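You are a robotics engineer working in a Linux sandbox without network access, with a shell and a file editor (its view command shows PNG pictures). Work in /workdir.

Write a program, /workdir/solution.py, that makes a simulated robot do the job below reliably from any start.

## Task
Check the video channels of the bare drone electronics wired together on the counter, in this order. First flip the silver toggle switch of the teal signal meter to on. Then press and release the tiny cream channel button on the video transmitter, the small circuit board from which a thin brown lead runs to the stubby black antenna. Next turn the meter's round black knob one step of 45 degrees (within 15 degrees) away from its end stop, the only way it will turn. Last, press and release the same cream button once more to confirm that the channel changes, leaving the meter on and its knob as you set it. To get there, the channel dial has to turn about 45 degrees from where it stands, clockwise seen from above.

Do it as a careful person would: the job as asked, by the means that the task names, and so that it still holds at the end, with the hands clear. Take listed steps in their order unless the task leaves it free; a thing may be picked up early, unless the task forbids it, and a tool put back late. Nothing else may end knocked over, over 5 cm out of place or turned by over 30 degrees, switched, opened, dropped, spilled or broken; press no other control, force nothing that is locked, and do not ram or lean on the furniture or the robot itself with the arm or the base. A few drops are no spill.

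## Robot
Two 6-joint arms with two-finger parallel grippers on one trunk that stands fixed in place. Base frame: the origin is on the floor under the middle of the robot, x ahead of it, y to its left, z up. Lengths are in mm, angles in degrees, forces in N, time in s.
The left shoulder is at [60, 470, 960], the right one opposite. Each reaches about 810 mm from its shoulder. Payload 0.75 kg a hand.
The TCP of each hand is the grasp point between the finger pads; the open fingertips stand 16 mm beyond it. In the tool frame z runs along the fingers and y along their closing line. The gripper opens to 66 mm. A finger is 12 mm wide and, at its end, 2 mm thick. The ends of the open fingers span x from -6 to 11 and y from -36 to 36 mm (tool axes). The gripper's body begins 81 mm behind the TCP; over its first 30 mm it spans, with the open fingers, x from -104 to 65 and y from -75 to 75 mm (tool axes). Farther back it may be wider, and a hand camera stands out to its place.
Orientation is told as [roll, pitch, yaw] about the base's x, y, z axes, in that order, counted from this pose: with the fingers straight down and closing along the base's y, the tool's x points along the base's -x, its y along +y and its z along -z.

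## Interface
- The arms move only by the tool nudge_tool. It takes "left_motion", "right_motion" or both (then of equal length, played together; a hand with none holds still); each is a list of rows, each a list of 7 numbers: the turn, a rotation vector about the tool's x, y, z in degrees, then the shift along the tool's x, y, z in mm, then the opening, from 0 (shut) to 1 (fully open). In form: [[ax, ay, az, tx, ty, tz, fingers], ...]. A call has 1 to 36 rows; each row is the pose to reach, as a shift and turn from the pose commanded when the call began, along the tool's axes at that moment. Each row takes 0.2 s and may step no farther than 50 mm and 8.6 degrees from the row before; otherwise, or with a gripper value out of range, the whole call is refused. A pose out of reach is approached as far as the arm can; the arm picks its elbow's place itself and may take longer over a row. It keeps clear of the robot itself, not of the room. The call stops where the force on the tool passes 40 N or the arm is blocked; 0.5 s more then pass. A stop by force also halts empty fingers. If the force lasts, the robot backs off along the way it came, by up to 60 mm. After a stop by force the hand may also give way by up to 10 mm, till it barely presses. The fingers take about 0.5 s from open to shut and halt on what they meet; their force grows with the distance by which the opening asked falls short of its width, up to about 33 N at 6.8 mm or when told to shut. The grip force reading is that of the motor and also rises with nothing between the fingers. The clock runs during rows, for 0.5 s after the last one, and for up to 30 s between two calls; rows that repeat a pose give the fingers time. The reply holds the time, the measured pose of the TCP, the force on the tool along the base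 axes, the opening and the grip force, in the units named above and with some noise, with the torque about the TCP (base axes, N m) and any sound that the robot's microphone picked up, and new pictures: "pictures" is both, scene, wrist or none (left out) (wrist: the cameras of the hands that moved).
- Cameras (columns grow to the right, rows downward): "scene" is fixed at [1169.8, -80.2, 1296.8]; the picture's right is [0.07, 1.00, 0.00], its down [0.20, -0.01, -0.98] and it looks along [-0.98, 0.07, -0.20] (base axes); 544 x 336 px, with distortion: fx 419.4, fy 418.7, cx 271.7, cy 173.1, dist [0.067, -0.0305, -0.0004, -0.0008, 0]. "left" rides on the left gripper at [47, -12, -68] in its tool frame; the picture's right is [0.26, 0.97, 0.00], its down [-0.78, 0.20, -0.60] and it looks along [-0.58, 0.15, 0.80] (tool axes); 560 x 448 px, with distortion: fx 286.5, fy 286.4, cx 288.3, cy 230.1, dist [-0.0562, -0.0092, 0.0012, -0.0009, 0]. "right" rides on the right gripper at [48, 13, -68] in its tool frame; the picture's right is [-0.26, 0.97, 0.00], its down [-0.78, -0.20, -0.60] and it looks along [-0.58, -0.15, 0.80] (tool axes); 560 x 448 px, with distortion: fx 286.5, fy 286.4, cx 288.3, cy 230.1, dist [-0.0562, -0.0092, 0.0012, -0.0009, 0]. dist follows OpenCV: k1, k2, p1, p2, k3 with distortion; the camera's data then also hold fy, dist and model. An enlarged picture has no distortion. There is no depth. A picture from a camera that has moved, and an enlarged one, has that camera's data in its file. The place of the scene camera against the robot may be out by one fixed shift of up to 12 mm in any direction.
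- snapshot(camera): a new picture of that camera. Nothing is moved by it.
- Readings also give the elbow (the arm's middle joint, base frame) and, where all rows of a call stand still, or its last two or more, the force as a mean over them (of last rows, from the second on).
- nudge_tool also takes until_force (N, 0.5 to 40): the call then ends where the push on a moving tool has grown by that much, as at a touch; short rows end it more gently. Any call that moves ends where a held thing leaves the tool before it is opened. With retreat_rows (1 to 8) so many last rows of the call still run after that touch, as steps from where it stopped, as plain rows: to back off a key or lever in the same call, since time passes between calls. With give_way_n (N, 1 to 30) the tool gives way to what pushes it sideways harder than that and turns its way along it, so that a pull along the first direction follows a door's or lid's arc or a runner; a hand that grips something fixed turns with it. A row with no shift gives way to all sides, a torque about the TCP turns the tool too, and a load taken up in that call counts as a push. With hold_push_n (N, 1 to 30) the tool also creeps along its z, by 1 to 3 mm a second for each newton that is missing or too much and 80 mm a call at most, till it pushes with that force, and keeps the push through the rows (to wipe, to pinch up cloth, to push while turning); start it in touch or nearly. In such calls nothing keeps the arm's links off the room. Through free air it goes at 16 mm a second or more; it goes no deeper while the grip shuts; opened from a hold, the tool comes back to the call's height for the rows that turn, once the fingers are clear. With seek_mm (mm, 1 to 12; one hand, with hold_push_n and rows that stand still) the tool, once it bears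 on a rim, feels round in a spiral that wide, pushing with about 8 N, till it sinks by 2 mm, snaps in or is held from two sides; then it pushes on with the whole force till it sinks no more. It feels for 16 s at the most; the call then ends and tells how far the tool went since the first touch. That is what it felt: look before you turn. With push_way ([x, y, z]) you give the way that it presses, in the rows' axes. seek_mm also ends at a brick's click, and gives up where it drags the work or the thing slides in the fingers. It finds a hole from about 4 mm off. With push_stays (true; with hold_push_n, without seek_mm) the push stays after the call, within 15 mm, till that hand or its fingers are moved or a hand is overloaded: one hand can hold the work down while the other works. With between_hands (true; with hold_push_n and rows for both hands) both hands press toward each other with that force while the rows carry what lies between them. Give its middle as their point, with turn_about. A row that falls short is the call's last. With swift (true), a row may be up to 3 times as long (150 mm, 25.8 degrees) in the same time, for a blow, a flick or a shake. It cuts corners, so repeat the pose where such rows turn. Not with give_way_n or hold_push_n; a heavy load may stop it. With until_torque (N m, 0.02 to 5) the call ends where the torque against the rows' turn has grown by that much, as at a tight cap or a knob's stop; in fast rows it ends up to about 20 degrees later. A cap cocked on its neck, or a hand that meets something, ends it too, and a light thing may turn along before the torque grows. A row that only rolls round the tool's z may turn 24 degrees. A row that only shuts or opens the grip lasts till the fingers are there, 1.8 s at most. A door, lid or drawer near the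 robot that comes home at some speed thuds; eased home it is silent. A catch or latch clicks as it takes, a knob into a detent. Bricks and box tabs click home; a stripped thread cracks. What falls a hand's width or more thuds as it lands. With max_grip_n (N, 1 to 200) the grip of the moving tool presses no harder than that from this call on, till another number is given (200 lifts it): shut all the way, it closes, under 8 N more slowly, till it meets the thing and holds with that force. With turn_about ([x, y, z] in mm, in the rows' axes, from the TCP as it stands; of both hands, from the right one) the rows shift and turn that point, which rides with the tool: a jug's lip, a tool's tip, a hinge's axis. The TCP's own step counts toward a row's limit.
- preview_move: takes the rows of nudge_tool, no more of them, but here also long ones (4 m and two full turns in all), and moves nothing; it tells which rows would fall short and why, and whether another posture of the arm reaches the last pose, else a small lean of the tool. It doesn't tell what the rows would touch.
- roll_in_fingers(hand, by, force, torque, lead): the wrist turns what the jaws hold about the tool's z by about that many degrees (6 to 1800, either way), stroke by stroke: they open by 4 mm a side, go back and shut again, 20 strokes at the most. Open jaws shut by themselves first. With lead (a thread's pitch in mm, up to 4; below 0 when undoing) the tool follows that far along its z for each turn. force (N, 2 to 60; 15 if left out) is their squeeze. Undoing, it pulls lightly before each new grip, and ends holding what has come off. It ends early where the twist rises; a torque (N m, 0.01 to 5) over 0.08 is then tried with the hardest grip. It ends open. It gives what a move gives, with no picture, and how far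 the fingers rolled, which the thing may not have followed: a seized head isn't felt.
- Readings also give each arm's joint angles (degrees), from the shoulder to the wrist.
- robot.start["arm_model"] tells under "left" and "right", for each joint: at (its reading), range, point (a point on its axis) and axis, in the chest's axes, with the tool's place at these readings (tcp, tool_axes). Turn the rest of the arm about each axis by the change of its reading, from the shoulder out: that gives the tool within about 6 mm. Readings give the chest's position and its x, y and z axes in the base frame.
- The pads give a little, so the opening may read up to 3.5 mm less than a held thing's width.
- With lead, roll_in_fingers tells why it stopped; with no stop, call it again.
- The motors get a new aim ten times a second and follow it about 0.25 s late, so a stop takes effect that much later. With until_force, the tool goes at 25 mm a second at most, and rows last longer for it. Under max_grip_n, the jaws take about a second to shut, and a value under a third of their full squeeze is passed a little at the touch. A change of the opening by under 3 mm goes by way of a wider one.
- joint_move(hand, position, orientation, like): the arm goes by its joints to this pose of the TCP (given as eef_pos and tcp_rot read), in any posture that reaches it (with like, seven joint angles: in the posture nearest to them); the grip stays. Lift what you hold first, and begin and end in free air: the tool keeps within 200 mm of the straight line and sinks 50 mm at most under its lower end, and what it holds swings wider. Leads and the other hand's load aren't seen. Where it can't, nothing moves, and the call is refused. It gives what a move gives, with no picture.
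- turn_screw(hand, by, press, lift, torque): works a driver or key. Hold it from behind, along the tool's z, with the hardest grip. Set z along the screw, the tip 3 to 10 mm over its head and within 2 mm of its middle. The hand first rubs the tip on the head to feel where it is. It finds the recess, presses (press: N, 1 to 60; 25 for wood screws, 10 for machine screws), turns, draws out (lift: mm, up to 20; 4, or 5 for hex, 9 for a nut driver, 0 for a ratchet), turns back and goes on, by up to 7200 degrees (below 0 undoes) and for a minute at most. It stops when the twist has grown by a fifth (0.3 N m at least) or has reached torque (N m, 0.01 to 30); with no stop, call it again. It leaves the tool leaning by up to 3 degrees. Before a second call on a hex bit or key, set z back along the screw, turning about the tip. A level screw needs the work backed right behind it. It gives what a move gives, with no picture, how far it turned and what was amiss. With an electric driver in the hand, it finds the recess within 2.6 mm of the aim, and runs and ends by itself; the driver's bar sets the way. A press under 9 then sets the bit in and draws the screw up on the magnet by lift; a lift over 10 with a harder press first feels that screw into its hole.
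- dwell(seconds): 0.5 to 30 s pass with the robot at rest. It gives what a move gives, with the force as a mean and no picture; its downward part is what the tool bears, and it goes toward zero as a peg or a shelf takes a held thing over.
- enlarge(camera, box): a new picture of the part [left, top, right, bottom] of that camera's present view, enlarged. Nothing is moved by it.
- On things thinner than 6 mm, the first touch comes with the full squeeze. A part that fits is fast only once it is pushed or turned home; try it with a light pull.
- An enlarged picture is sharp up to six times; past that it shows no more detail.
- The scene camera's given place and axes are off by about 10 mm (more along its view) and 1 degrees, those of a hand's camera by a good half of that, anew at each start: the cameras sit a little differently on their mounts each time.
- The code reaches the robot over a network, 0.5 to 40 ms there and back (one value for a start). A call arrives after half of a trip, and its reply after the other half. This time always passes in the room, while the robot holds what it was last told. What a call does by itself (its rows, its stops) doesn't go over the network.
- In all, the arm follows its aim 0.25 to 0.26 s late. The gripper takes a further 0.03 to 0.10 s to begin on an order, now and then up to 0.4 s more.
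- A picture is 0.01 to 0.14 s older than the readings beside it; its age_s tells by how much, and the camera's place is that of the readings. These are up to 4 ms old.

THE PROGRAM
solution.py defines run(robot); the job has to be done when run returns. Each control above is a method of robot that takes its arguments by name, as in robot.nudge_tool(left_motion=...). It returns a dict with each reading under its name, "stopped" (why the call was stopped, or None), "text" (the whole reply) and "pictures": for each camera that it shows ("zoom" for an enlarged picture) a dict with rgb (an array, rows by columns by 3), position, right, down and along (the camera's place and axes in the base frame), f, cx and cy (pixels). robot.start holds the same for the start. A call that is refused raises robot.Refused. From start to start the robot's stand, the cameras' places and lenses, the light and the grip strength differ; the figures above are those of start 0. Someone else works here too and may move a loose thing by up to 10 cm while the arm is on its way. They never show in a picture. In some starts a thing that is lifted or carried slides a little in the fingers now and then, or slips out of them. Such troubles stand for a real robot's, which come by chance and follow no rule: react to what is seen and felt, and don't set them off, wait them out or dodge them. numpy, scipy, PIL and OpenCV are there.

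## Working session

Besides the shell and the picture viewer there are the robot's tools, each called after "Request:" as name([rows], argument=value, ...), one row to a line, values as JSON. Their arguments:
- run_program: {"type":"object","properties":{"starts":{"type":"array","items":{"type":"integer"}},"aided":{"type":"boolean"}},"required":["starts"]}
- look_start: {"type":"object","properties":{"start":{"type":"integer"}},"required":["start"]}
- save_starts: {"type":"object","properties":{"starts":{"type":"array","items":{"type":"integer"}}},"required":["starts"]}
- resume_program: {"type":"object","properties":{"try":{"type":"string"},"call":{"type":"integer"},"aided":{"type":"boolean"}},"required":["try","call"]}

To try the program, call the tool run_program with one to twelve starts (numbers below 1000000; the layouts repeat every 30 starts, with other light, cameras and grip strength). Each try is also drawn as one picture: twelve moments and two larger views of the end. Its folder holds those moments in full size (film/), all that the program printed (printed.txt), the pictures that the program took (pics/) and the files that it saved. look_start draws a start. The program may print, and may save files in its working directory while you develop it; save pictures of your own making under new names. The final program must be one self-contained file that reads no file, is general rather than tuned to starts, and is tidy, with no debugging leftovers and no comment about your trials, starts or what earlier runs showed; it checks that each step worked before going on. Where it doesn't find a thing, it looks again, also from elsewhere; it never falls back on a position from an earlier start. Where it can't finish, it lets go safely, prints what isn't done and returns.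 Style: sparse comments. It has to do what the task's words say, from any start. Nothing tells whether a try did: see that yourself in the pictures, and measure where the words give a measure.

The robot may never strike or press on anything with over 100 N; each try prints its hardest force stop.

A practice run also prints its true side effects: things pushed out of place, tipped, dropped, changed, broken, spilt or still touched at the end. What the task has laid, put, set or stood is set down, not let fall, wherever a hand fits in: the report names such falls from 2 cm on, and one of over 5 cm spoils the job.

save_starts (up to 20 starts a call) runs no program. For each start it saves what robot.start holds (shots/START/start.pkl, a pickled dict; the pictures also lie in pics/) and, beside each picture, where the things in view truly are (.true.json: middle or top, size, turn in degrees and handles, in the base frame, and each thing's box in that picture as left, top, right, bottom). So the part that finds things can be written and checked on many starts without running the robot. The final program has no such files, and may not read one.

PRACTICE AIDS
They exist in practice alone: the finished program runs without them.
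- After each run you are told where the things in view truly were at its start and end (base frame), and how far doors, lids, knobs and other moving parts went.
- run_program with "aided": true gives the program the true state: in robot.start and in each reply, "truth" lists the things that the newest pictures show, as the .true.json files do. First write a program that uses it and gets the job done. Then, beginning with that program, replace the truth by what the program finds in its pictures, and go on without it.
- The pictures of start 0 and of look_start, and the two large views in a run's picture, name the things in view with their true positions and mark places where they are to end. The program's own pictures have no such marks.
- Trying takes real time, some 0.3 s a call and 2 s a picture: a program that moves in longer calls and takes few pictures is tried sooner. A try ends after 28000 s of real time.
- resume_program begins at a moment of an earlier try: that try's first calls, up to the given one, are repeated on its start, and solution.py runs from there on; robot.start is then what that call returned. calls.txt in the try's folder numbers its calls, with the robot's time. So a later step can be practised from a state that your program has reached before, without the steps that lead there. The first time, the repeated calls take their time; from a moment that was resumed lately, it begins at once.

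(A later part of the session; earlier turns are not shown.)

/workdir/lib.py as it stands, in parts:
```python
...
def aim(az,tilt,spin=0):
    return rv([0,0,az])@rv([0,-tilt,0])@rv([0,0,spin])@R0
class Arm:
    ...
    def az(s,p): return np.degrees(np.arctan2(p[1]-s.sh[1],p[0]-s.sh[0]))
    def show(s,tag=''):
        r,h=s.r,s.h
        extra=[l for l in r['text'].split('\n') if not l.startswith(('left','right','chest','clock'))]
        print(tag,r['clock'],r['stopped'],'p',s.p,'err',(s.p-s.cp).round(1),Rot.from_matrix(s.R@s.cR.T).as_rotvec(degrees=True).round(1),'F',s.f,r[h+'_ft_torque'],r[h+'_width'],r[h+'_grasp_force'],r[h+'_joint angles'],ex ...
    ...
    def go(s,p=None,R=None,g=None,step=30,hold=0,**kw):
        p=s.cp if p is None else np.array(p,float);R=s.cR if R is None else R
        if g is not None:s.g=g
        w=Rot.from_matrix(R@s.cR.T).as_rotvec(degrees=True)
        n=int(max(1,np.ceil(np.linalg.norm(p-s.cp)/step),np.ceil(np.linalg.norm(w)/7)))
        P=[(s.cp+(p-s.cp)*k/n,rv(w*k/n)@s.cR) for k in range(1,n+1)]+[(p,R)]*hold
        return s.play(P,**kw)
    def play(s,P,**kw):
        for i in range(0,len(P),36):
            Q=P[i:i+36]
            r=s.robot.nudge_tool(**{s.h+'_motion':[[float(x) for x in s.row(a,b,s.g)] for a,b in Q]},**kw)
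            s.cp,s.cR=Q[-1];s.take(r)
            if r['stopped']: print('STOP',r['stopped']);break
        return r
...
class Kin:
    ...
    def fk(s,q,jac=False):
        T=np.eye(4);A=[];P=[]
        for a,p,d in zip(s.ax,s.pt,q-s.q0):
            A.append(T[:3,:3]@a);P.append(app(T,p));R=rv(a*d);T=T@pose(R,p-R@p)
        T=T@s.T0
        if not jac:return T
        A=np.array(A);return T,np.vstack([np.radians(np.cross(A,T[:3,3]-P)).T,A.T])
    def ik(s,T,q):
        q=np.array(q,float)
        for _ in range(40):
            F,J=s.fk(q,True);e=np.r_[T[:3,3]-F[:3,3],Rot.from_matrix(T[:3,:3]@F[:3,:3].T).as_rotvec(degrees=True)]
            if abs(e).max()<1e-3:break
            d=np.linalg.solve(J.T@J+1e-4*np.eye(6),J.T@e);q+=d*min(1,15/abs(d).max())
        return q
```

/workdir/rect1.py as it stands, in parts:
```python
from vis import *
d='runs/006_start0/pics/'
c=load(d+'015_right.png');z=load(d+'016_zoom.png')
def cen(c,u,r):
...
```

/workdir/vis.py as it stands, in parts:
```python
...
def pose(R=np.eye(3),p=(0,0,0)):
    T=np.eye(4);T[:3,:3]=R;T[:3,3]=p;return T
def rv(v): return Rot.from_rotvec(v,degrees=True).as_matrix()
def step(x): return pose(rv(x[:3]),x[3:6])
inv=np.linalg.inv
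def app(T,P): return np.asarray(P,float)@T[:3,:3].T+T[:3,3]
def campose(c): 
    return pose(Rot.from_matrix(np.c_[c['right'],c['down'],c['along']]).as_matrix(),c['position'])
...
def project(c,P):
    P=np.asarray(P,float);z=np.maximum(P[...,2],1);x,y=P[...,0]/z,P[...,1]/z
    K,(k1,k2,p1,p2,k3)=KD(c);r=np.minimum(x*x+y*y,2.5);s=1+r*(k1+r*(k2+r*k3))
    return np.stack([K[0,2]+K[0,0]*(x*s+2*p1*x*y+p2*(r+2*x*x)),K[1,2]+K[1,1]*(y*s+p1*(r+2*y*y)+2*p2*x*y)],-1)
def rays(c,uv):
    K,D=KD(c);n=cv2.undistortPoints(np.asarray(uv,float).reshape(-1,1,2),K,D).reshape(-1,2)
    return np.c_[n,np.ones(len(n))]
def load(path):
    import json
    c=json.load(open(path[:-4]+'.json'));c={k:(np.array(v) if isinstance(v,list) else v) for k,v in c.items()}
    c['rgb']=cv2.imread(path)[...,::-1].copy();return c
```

View /workdir/pics/a.png

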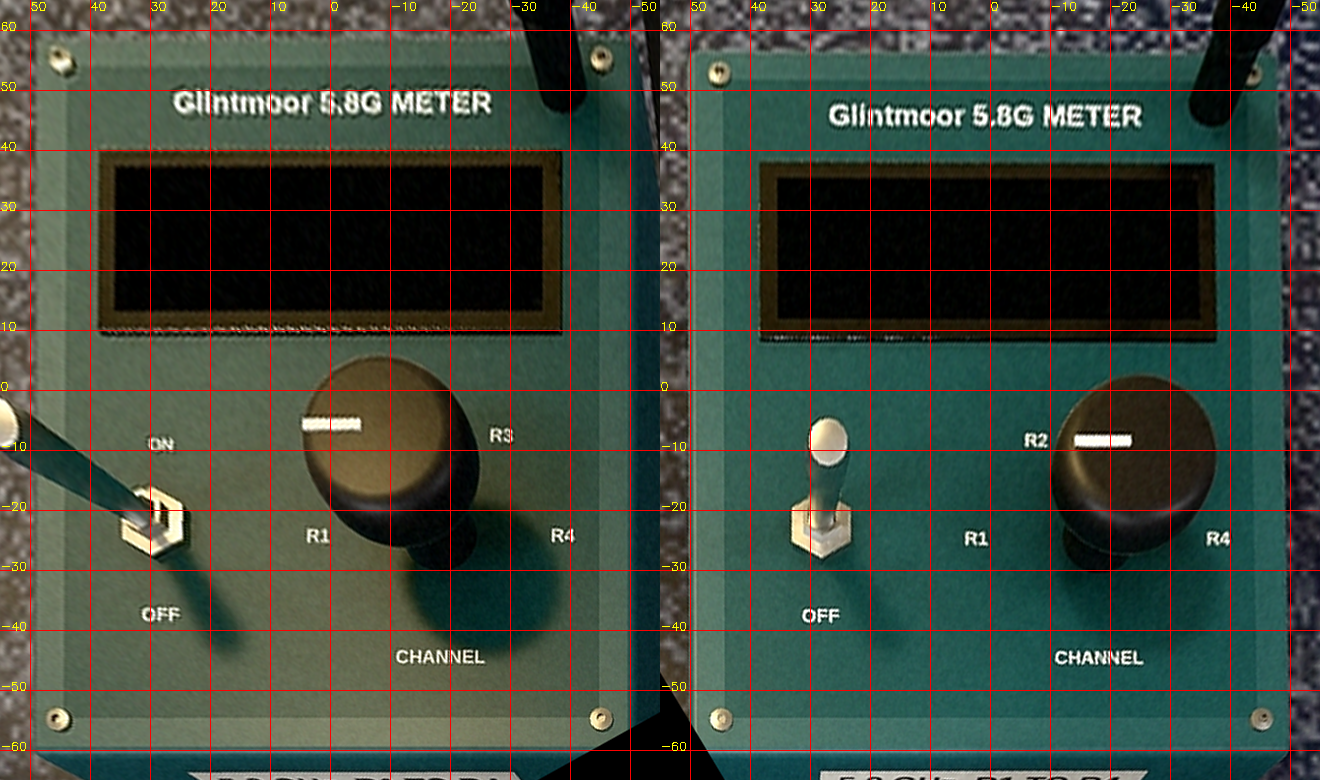

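```bash
cd /workdir; cat >> vis.py <<'E'

TIP_X=(-2.5,7.5);TIP_Z=16.;TIP_T=1.7
def finger_edges(w,camy):
    P,D=[],[]
    for s in(-1,1):
        y=w/2-.08;front=np.array([TIP_X[1],y,TIP_Z]);rear=np.array([TIP_X[0],y,TIP_Z])
        L=[(front+[0,1.74,0],(.2,.45,-1),np.linspace(3,30,20))]
        if s*camy<y-3: L+=[(rear,(-.358,.1,-1),np.linspace(2,40,20)),(rear,(1,0,0),np.linspace(2.5,7.5,5))]
        for p,d,ts in L:
            for t in ts: P.append((p+t*np.array(d))*[1,s,1]);D.append(np.array(d)*[1,s,1])
    return np.array(P),np.array(D)
def calibrate(shots,N):
    w,c=max(shots,key=lambda s:s[0])
    g=c['rgb'].mean(2);n,lab,st,_=cv2.connectedComponentsWithStats((g<.4*np.percentile(g,70)).astype(np.uint8))
    tips=[]
    for i in 1+np.argsort(-st[1:,4])[:2]:
        v,u=np.nonzero(lab==i);r=rays(c,np.c_[u,v])@N[:3,:3].T;r/=r[:,2:]
        side=np.sign(r[:,1].mean());k=np.argmax(r[:,0]-0.3*side*r[:,1]);tips.append((side,r[k]))
    tips.sort(key=lambda t:t[0]);a,b=tips[0][1],tips[1][1];z=w/(b[1]-a[1])
    T=N.copy();T[:3,3]=np.array([7.5,0,16])-z*(a+b)/2;x=np.zeros(6)
    for rng in (12,8,4,3):
        obs=[]
        for w,c in shots:
            M=T@step(x);P,D=finger_edges(w,M[1,3]);u=project(c,app(inv(M),P));t=project(c,app(inv(M),P+.1*D))-u
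            n=t[:,::-1]*[1,-1];n/=np.linalg.norm(n,axis=1)[:,None]
            S=u[:,None]+np.arange(-rng,rng+.01,.1)[None,:,None]*n[:,None]
            g=cv2.GaussianBlur(c['rgb'].mean(2),(0,0),.8)
            f=lambda S:map_coordinates(g,[S[...,1],S[...,0]],order=3,mode='nearest')
            d=abs(f(S+n[:,None])-f(S-n[:,None]));k=d.argmax(1);ok=(d.max(1)>25)&(u>5).all(1)&(u<[555,440]).all(1)
            obs.append((c,P[ok],S[np.arange(len(k)),k][ok],n[ok]))
        r=least_squares(lambda x:np.concatenate([((project(c,app(inv(T@step(x)),P))-q)*n).sum(1) for c,P,q,n in obs]+[x[:3]*.3]),x,loss='soft_l1',f_scale=.3);x=r.x
    return T@step(x),np.percentile(abs(r.fun),80)

# x,y,z,half x,half y,kind
METER=[(x,y,.3,2,2,'disc') for x in(-55,55) for y in(-45,45)]+[(-37.5,28.3,0,1.15,3.1,'bar'),(-9,28.3,0,1.15,2.2,'bar'),(-24.3,2,0,1.15,2,'bar'),(-24.3,-38.5,0,1.15,2,'bar'),(-7.3,-8,0,1.15,2,'bar'),(-7.3,-28.4,0,1.15,2,'bar'),(-44.4,-18.2,0,1.15,7.4,'bar'),(47.8,-.3,0,1.8,26.4,'bar')]+[(x,y,.3,4*sx,4*np.sign(y),'corner') for x,sx in((9.6,-1),(39.6,1)) for y in(-38.4,38.4)]
def find_mark(c,T,m,search,res=4):
    x,y,z,a,b,kind=m
    hx,hy=abs(a)+2,abs(b)+2
    def grid(e):
        i,j=int((hx+e)*res),int((hy+e)*res);return np.mgrid[-i:i+1,-j:j+1]/res
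    X,Y=grid(0)
    if kind=='disc':t=np.hypot(X,Y)<a
    elif kind=='bar':t=(abs(X)<a)&(abs(Y)<b)
    else:t=np.maximum(np.sign(X*a),np.sign(Y*b))
    t=cv2.GaussianBlur(t.astype(np.float32),(0,0),.5*res)
    X,Y=grid(search);uv=project(c,app(T,np.stack([X+x,Y+y,0*X+z],-1))).astype(np.float32)
    im=cv2.remap(c['rgb'],uv,None,cv2.INTER_LINEAR)[...,1 if kind=='corner' else 0].astype(np.float32)
    im=cv2.GaussianBlur(im,(0,0),.4*res)
    s=cv2.matchTemplate(im,t,cv2.TM_CCOEFF_NORMED);i,j=np.unravel_index(s.argmax(),s.shape)
    if not(0<i<len(s)-1 and 0<j<s.shape[1]-1) or s[i,j]<.6 or np.ptp(im[i:i+len(t),j:j+t.shape[1]])<12:return None
    sub=lambda v:.5*(v[0]-v[2])/(v[0]-2*v[1]+v[2]-1e-9)
    d=(np.array([i+sub(s[i-1:i+2,j]),j+sub(s[i,j-1:j+2])])-(np.array(s.shape)-1)/2)/res
    return d,project(c,app(T,[x+d[0],y+d[1],z])),s[i,j]
def track(c,T,marks,searches=(6,2.5,1.5)):
    for se in searches:
        F=[(k,find_mark(c,T,m,se)) for k,m in enumerate(marks)];F=[(k,*f) for k,f in F if f]
        if len(F)<4:return None,[]
        d=np.array([f[1] for f in F]);near=np.linalg.norm(d[:,None]-d,axis=2)<max(1.5,se/4);keep=near[near.sum(1).argmax()]
        F=[f for f,k in zip(F,keep) if k]
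        P=np.array([marks[f[0]][:3] for f in F]);u=np.array([f[2] for f in F])
        r=least_squares(lambda x:np.r_[(project(c,app(T@step(x),P))-u).ravel(),x*np.r_[[.1]*3,[.01]*3]],np.zeros(6),loss='soft_l1',f_scale=.5)
        T=T@step(r.x)
    e=np.linalg.norm(r.fun[:-6].reshape(-1,2),axis=1)
    return T,[(f[0],f[2],x) for f,x in zip(F,e)]
E
cat > an2.py <<'E'
import pickle
from vis import *
from lib import Kin
np.set_printoptions(precision=2,suppress=True,linewidth=170)
OBS=[]
for s,mx in ((8,520),(2,420)):
    D=pickle.load(open(f'runs/008_start{s}/fing.pkl','rb'));cal={}
    for h in('left','right'):
        d=[x for x in D if x[0]==h];N=inv(pose(d[0][3],d[0][2]))@campose(d[0][4])
        cal[h],e=calibrate([(x[1],x[4]) for x in d],N);print(h,cal[h][:3,3],Rot.from_matrix(cal[h][:3,:3]@N[:3,:3].T).as_rotvec(degrees=True),e)
    st,log=pickle.load(open(f'runs/008_start{s}/log.pkl','rb'));K=Kin(st,'right')
    W=pose(p=[mx,-20,974]);M=W;se=(30,8,3,1.5)
    for i,(o,q,qm,p,R,f,c) in enumerate(log):
        C=pose(R,p)@cal['right'];T,F=track(c,inv(C)@M,METER,se);se=(5,2,1.5)
        if T is None: print('lost');continue
        OBS.append((c,T,F))
        M=C@T;true=W@inv(T)@inv(cal['right']);qt=K.ik(true,qm)
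        if i%3==0:print('%5.2f'%o,len(F),'%.2f'%np.median([x[2] for x in F]),'dp',true[:3,3]-p,'dr',Rot.from_matrix(true[:3,:3]@R.T).as_rotvec(degrees=True),'dq',qt-qm)
pickle.dump(OBS,open('obs.pkl','wb'))
E
time python3 an2.py
```

```text
left [ 49.93 -15.47 -69.78] [ 0.3  -0.07 -0.75] 0.2952514144451771
right [ 48.6   14.31 -69.24] [ 0.04 -0.07 -0.35] 0.19710686608841768
 0.00 9 0.49 dp [-0.36 -1.69  0.94] dr [ 1.47  0.6  -0.08] dq [-0.64 -0.7   1.08  2.   -1.15 -1.08]
 1.50 8 0.24 dp [-1.7  -3.67  1.77] dr [1.56 0.81 0.43] dq [-0.87 -1.17  1.64  2.71 -1.16 -2.1 ]
 1.50 6 0.31 dp [-1.56 -3.85  1.36] dr [1.6  0.6  0.47] dq [-0.84 -1.26  1.91  2.54 -1.52 -2.05]
 0.75 9 0.36 dp [-0.62 -2.69  0.97] dr [1.57 0.65 0.38] dq [-0.84 -0.92  1.44  2.53 -1.34 -1.94]
 0.00 10 0.48 dp [-1.33 -1.95  0.97] dr [ 1.23  0.39 -0.29] dq [-0.4  -0.83  1.26  1.31 -1.13 -0.38]
-0.75 8 0.45 dp [-1.7  -1.69  1.54] dr [ 1.13  0.67 -0.43] dq [-0.37 -0.71  0.87  1.41 -0.57 -0.24]
-1.50 9 0.26 dp [-1.82 -1.87  1.59] dr [ 1.1   0.67 -0.53] dq [-0.35 -0.73  0.86  1.3  -0.49 -0.07]
-1.75 9 0.43 dp [-1.29 -1.59  1.28] dr [ 0.96  0.27 -0.5 ] dq [-0.22 -0.68  0.91  0.74 -0.74  0.21]
-1.00 9 0.52 dp [-1.13 -1.86  1.13] dr [ 1.4   0.5  -0.25] dq [-0.5  -0.8   1.17  1.65 -1.11 -0.61]
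-0.25 9 0.51 dp [-1.47 -2.13  1.31] dr [ 1.32  0.57 -0.1 ] dq [-0.53 -0.85  1.19  1.78 -0.98 -0.86]
 0.50 9 0.43 dp [-1.04 -2.49  1.14] dr [ 1.45  0.58 -0.03] dq [-0.64 -0.91  1.35  1.98 -1.19 -1.1 ]
 1.25 8 0.32 dp [-1.47 -3.14  2.37] dr [1.34 0.95 0.04] dq [-0.75 -0.95  1.08  2.33 -0.56 -1.4 ]
 2.00 6 0.21 dp [-2.27 -4.33  1.85] dr [1.51 0.72 0.52] dq [-0.84 -1.37  1.93  2.61 -1.28 -2.13]
left [ 40.38 -12.76 -68.4 ] [-0.04 -0.13 -0.42] 0.20098674241704423
right [ 44.26   8.5  -65.43] [ 0.49 -0.1   0.67] 0.2049094499710951
 0.00 9 0.30 dp [-2.37 -1.13  0.74] dr [ 0.55 -0.39  1.66] dq [-0.22 -0.79  1.13  1.27 -1.14 -2.51]
 1.50 8 0.39 dp [-3.06 -1.8   1.04] dr [ 0.66 -0.27  1.87] dq [-0.29 -0.98  1.32  1.63 -1.14 -2.95]
 1.50 6 0.10 dp [-2.81 -2.79  0.97] dr [ 0.83 -0.36  2.14] dq [-0.48 -1.18  1.67  1.98 -1.46 -3.58]
 0.75 9 0.16 dp [-3.32 -2.18  1.56] dr [ 0.54 -0.21  1.84] dq [-0.28 -1.03  1.24  1.61 -0.89 -2.91]
 0.00 9 0.36 dp [-2.39 -1.09  0.86] dr [ 0.56 -0.32  1.77] dq [-0.27 -0.78  1.08  1.46 -1.06 -2.76]
-0.75 9 0.40 dp [-3.06 -1.12  1.02] dr [ 0.39 -0.36  1.49] dq [-0.07 -0.81  1.04  1.   -0.88 -2.07]
-1.50 9 0.28 dp [-2.85 -1.33  1.37] dr [ 0.22 -0.19  1.32] dq [-0.11 -0.74  0.79  1.03 -0.47 -1.98]
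-1.75 11 0.43 dp [-3.38 -1.78  1.65] dr [ 0.2  -0.28  1.29] dq [-0.04 -0.89  0.94  0.87 -0.51 -1.81]
-1.00 10 0.52 dp [-2.82 -1.02  0.89] dr [ 0.26 -0.62  1.37] dq [ 0.05 -0.77  1.03  0.49 -0.92 -1.64]
-0.25 10 0.46 dp [-3.06 -1.45  0.96] dr [ 0.38 -0.65  1.39] dq [ 0.03 -0.91  1.23  0.55 -1.08 -1.68]
 0.50 10 0.47 dp [-2.74 -1.    0.9 ] dr [ 0.47 -0.38  1.51] dq [-0.11 -0.77  1.04  1.06 -0.96 -2.15]
 1.25 7 0.34 dp [-3.69 -1.98  2.42] dr [0.34 0.06 1.48] dq [-0.18 -0.92  0.81  1.46 -0.21 -2.36]
 2.00 6 0.14 dp [-2.44 -2.92  1.06] dr [ 1.14 -0.18  2.4 ] dq [-0.75 -1.24  1.79  2.76 -1.68 -4.46]
real	0m6.865s
user	0m6.334s
sys	0m0.455s
```

```bash
cd /workdir; cat >> lib.py <<'E'
def playq(A,K,Q,**kw):
    P=[K.fk(q) for q in Q];r=A.play([(T[:3,3],T[:3,:3]) for T in P],**kw);A.qc=Q[-1];A.q=K.ik(pose(A.R,A.p),Q[-1]);return r
def line(a,b,n): return [a+(b-a)*k/n for k in range(1,n+1)]
E
cat > solution.py <<'E'
import sys; sys.path.insert(0,'/workdir')
from lib import *
np.set_printoptions(precision=2,suppress=True,linewidth=170)
def run(robot):
    A=Arm(robot,'left');K=Kin(robot.start,'left')
    b=np.array([558,178,946.]);R=aim(A.az(b),20,-40)
    A.go([450,260,1100],R);A.go(b+[0,0,70],R,hold=2);A.show()
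    q0=K.ik(pose(A.cR,A.cp),np.array(A.r['left_joint angles'])[K.J]);A.qc=q0
    rng=np.random.default_rng(0)
    sg=np.array([1,-1,1,1,1,1.])
    for name,amp,n in [('a',[1.5,3.5,2,2,2,2],1),('b',[1.5,3.5,2,2,2,2],3),('c',[3,5,4,4,4,4],2),('d',[.8,3,1.3,1.3,1.3,1.3],1),('dither',[.7,1.8,1,1,1,1],0)]:
        E=[];D=[];P=[]
        for k in range(8):
            q=q0+rng.uniform(-.3,.3,6);a=sg*amp
            if n: Q=line(A.qc,q+a,2)+[q+a]*2+line(q+a,q,n)+[q]*3
            else: Q=[q+a*(1-i/24)*(-1)**(i//2) for i in range(24)]+[q]*3
            playq(A,K,Q);E.append(q-A.q);P.append(A.p-A.cp);q1=A.q
            d=np.array([0,1.5 if n else 2.5,0,0,0,0]);playq(A,K,line(q,q+d,8)+[q+d]*2);D.append(A.q-q1)
        print(name,'lag',np.mean(E,0),'sd',np.std(E,0),'pos sd',np.std(P,0),'\n   descent',np.mean(D,0),np.std(D,0))
E
```

```text
(no output)
```

Request:
run_program(starts=[8])

```text
start 8: the program ran to its end; ended at 226 s after 82 calls; force stops 0; side effects: none; picture: runs/009_start8/film.png
truly, at the start (base frame, mm): channel dial middle [496.0, -38.0, 985.0], turned to -0.0 degrees (shut 0.0, open 180.0); third drone motor bell middle [450.0, 358.0, 950.0], turned to -0.0 degrees (shut 0.0, open 360.0); black battery lead middle [512.0, 456.0, 949.0]; battery pack middle [511.0, 505.0, 949.0], turned -87.0 degrees; red battery lead middle [518.0, 456.0, 949.0]; balance plug middle [509.0, 435.0, 942.0], turned -134.0 degrees; battery plug middle [518.0, 427.0, 943.0], turned 78.0 degrees; drone power socket middle [519.0, 421.0, 943.0], turned 78.0 degrees; motor leads middle [486.0, 331.0, 945.0]; black power lead middle [515.0, 386.0, 942.0]; speed controller board middle [524.0, 357.0, 946.0], turned -86.0 degrees; flight stack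 case lid middle [596.0, 425.0, 974.0], turned to -0.0 degrees (shut 0.0, open 170.0); flight stack case middle [604.0, 432.0, 973.0], turned -51.0 degrees; flight controller board middle [541.0, 280.0, 944.0], turned -84.0 degrees; first drone motor bell middle [594.0, 366.0, 947.0], turned to -0.0 degrees (shut 0.0, open 360.0); second drone motor bell middle [593.0, 318.0, 947.0], turned to 0.0 degrees (shut 0.0, open 360.0)
truly, at the end (base frame, mm): channel dial middle [496.0, -38.0, 985.0], turned to -0.0 degrees (shut 0.0, open 180.0); video transmitter board middle [555.0, 194.0, 943.0], turned 108.0 degrees; radio receiver middle [535.0, 224.0, 942.0], turned -88.0 degrees; antenna socket middle [588.0, 126.0, 947.0], turned -75.0 degrees; stubby antenna middle [599.0, 104.0, 947.0], turned -75.0 degrees; flight controller board middle [541.0, 280.0, 944.0], turned -84.0 degrees; second drone motor bell middle [593.0, 318.0, 947.0], turned to 0.0 degrees (shut 0.0, open 360.0); motor leads middle [486.0, 331.0, 945.0]; speed controller board middle [524.0, 357.0, 946.0], turned -86.0 degrees; first drone motor bell middle [594.0, 366.0, 947.0], turned to -0.0 degrees (shut 0.0, open 360.0); video signal meter middle [520.0, -20.0, 992.0], turned -90.0 degrees; third drone motor bell middle [450.0, 358.0, 950.0], turned to -0.0 degrees (shut 0.0, open 360.0); black power lead middle [515.0, 386.0, 942.0]; drone power socket middle [519.0, 421.0, 943.0], turned 78.0 degrees; flight stack case lid middle [596.0, 425.0, 974.0], turned to -0.0 degrees (shut 0.0, open 170.0); battery plug middle [518.0, 427.0, 943.0], turned 78.0 degrees
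truly, parts that move: channel dial turns from 0 (shut) to 180 (open) degrees: -0 at the start, -0 to -0 on the way, -0 at the end; third drone motor bell turns from 0 (shut) to 360 (open) degrees: -0 at the start, -0 to -0 on the way, -0 at the end; flight stack case lid turns from 0 (shut) to 170 (open) degrees: -0 at the start, -0 to -0 on the way, -0 at the end; first drone motor bell turns from 0 (shut) to 360 (open) degrees: -0 at the start, -0 to -0 on the way, -0 at the end; second drone motor bell turns from 0 (shut) to 360 (open) degrees: 0 at the start, 0 to 0 on the way, 0 at the end
 5.1 None p [ 558.5  180.7 1017.9] err [0.5 2.7 1.9] [ 0.3 -0.  -0.2] F [-20.8  13.1  -7.5] [-0.32, -0.33, -0.05] 66.0 0.0 [30.2, 32.0, 0.0, 53.7, -0.1, 74.5, -40.5] []
a lag [-0.26 -0.14 -0.01  0.27 -0.6  -0.28] sd [0.11 0.49 0.79 0.14 0.42 0.19] pos sd [1.62 1.28 1.7 ] 
   descent [-0.07  1.48 -0.21 -0.12 -0.33 -0.11] [0.06 0.57 0.87 0.11 0.47 0.08]
b lag [-0.28  0.01 -0.2   0.36 -0.4  -0.29] sd [0.05 0.33 0.5  0.17 0.2  0.15] pos sd [1.38 0.66 0.97] 
   descent [-0.1   1.57 -0.37 -0.01 -0.09 -0.11] [0.04 0.26 0.41 0.19 0.17 0.07]
c lag [-0.19 -0.15  0.02  0.3  -0.64 -0.24] sd [0.07 0.27 0.62 0.18 0.45 0.14] pos sd [0.92 0.76 1.57] 
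   descent [-0.05  1.37  0.04 -0.02 -0.49 -0.08] [0.05 0.31 0.57 0.19 0.49 0.07]
d lag [-0.23 -0.07  0.05  0.13 -0.53 -0.16] sd [0.07 0.21 0.47 0.12 0.32 0.17] pos sd [0.86 0.28 1.05] 
   descent [-0.07  1.37 -0.01 -0.15 -0.31 -0.05] [0.06 0.3  0.44 0.08 0.35 0.09]
dither lag [-0.17 -1.35  0.21  0.48 -0.33 -0.24] sd [0.06 0.09 0.19 0.11 0.15 0.11] pos sd [0.46 0.5  0.74] 
   descent [-0.01  1.29 -0.04  0.08  0.04 -0.05] [0.02 0.24 0.32 0.11 0.19 0.07]
```

```bash
cd /workdir; cat > ba1.py <<'E'
from vis import *
np.set_printoptions(precision=2,suppress=True,linewidth=170)
d='runs/006_start0/pics/'
V={'023':((0,0),dict(A=(279,317),B=(626,117),G=(327,318),R2=(370,355),K=(319,384),LB=(548,177),LC=(704,345),LD=(494,448),AE=(545,482))),
'026':((784,0),dict(A=(1094,227),B=(1528,438),G=(1124,268),R2=(1103,315),K=(1046,299),LA=(1167,280),LB=(1455,415),LC=(1335,582),LD=(1088,462),O=(1152,391),AE=(1120,553),P1=(1086,386),P2=(999,347))),
'030':((0,623),dict(A=(446,841),G=(430,891),R2=(365,903),K=(349,853),LA=(471,938),LD=(208,988),O=(342,996),AE=(183,1088),P1=(284,937),P2=(262,845))),
'033':((784,623),dict(A=(1307,946),G=(1258,966),R2=(1199,925),K=(1244,884),LA=(1273,1027),LD=(1026,866),LC=(843,1109),O=(1127,973),AE=(973,932),P1=(1129,903),P2=(1184,826)))}
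names=sorted({k for v in V.values() for k in v[1]});C={n:load(d+n+'_zoom.png') for n in V}
W=pose(rv([0,0,-72]),[508,128,946])
P0=dict(A=(0,5,-2.5),B=(-29,5,-2.5),G=(-3,3,-2),R2=(-3.5,0,-2),K=(0,0,0),LA=(-6,6,0),LB=(-24,6,0),LC=(-24,-11,0),LD=(-6,-11,0),O=(-8,-3,0),AE=(-11,-11,6),P1=(-4,-5,1),P2=(1,-5,1))
def un(x): return dict(zip(names,x[24:].reshape(-1,3))),{n:inv(campose(C[n]))@W@step(x[6*i:6*i+6]) for i,n in enumerate(V)}
def res(x):
    P,T=un(x);o=[]
    for n,(off,pk) in V.items():
        for k,u in pk.items(): o+=list(project(C[n],app(T[n],P[k]))-((np.array(u)-off+.5)/1.4-.5))
    o+=list(10*np.r_[P['K'],P['A'][1:]-P['B'][1:],P['A'][0]-P['B'][0]-30.5,P['LA'][2]+P['LB'][2]-P['LC'][2]-P['LD'][2]])
    return np.r_[o,x[:24].reshape(4,6)[:,:3].ravel()*.1]
r=least_squares(res,np.r_[np.zeros(24),np.array([P0[k] for k in names]).ravel()],loss='soft_l1');P,T=un(r.x)
print(np.std(r.fun));print(r.x[:24].reshape(4,6))
for k in P:print(k,P[k])
out=[]
for n in ['023','026','030']:
    X,Y=np.mgrid[6:-38:-1/18,12:-17:-1/18];uv=project(C[n],app(T[n],np.stack([X,Y,0*X+P['A'][2]],-1))).astype(np.float32)
    im=cv2.remap(C[n]['rgb'],uv,None,cv2.INTER_CUBIC)
    for k in range(-35,11,5):
        cv2.line(im,(0,(6-k)*18),(660,(6-k)*18),(255,0,0),1);cv2.putText(im,str(k),(0,(6-k)*18),0,.4,(255,255,0))
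        cv2.line(im,((12-k)*18,0),((12-k)*18,800),(255,0,0),1);cv2.putText(im,str(k),((12-k)*18,10),0,.4,(255,255,0))
    out.append(im)
cv2.imwrite('pics/a.png',np.hstack(out)[...,::-1])
import pickle;pickle.dump([(C[n],T[n]) for n in V],open('vobs0.pkl','wb'))
E
python3 ba1.py
```

```text
1.126861097755921
[[ 5.28 -0.56 -1.76 10.42  3.36 -1.74]
 [ 5.41 -2.32 -3.46  7.94  1.38  2.39]
 [ 4.3  -1.55 -2.98  6.26  0.61  1.61]
 [ 6.01  0.11 -2.33  4.96 -1.52 -2.4 ]]
A [-0.7  -5.74 -1.68]
AE [-11.6   12.15   6.07]
B [-31.2   -5.74  -1.68]
G [-3.58 -3.9  -1.48]
K [-0. -0.  0.]
LA [-6.11 -6.7   0.75]
LB [-25.75  -6.78   0.73]
LC [-25.83  11.86   0.75]
LD [-7.11 11.67  0.74]
O [-8.7   2.72  0.72]
P1 [-4.78  5.43  0.31]
P2 [1.22 5.48 0.27]
R2 [-3.75  0.66 -1.54]
```

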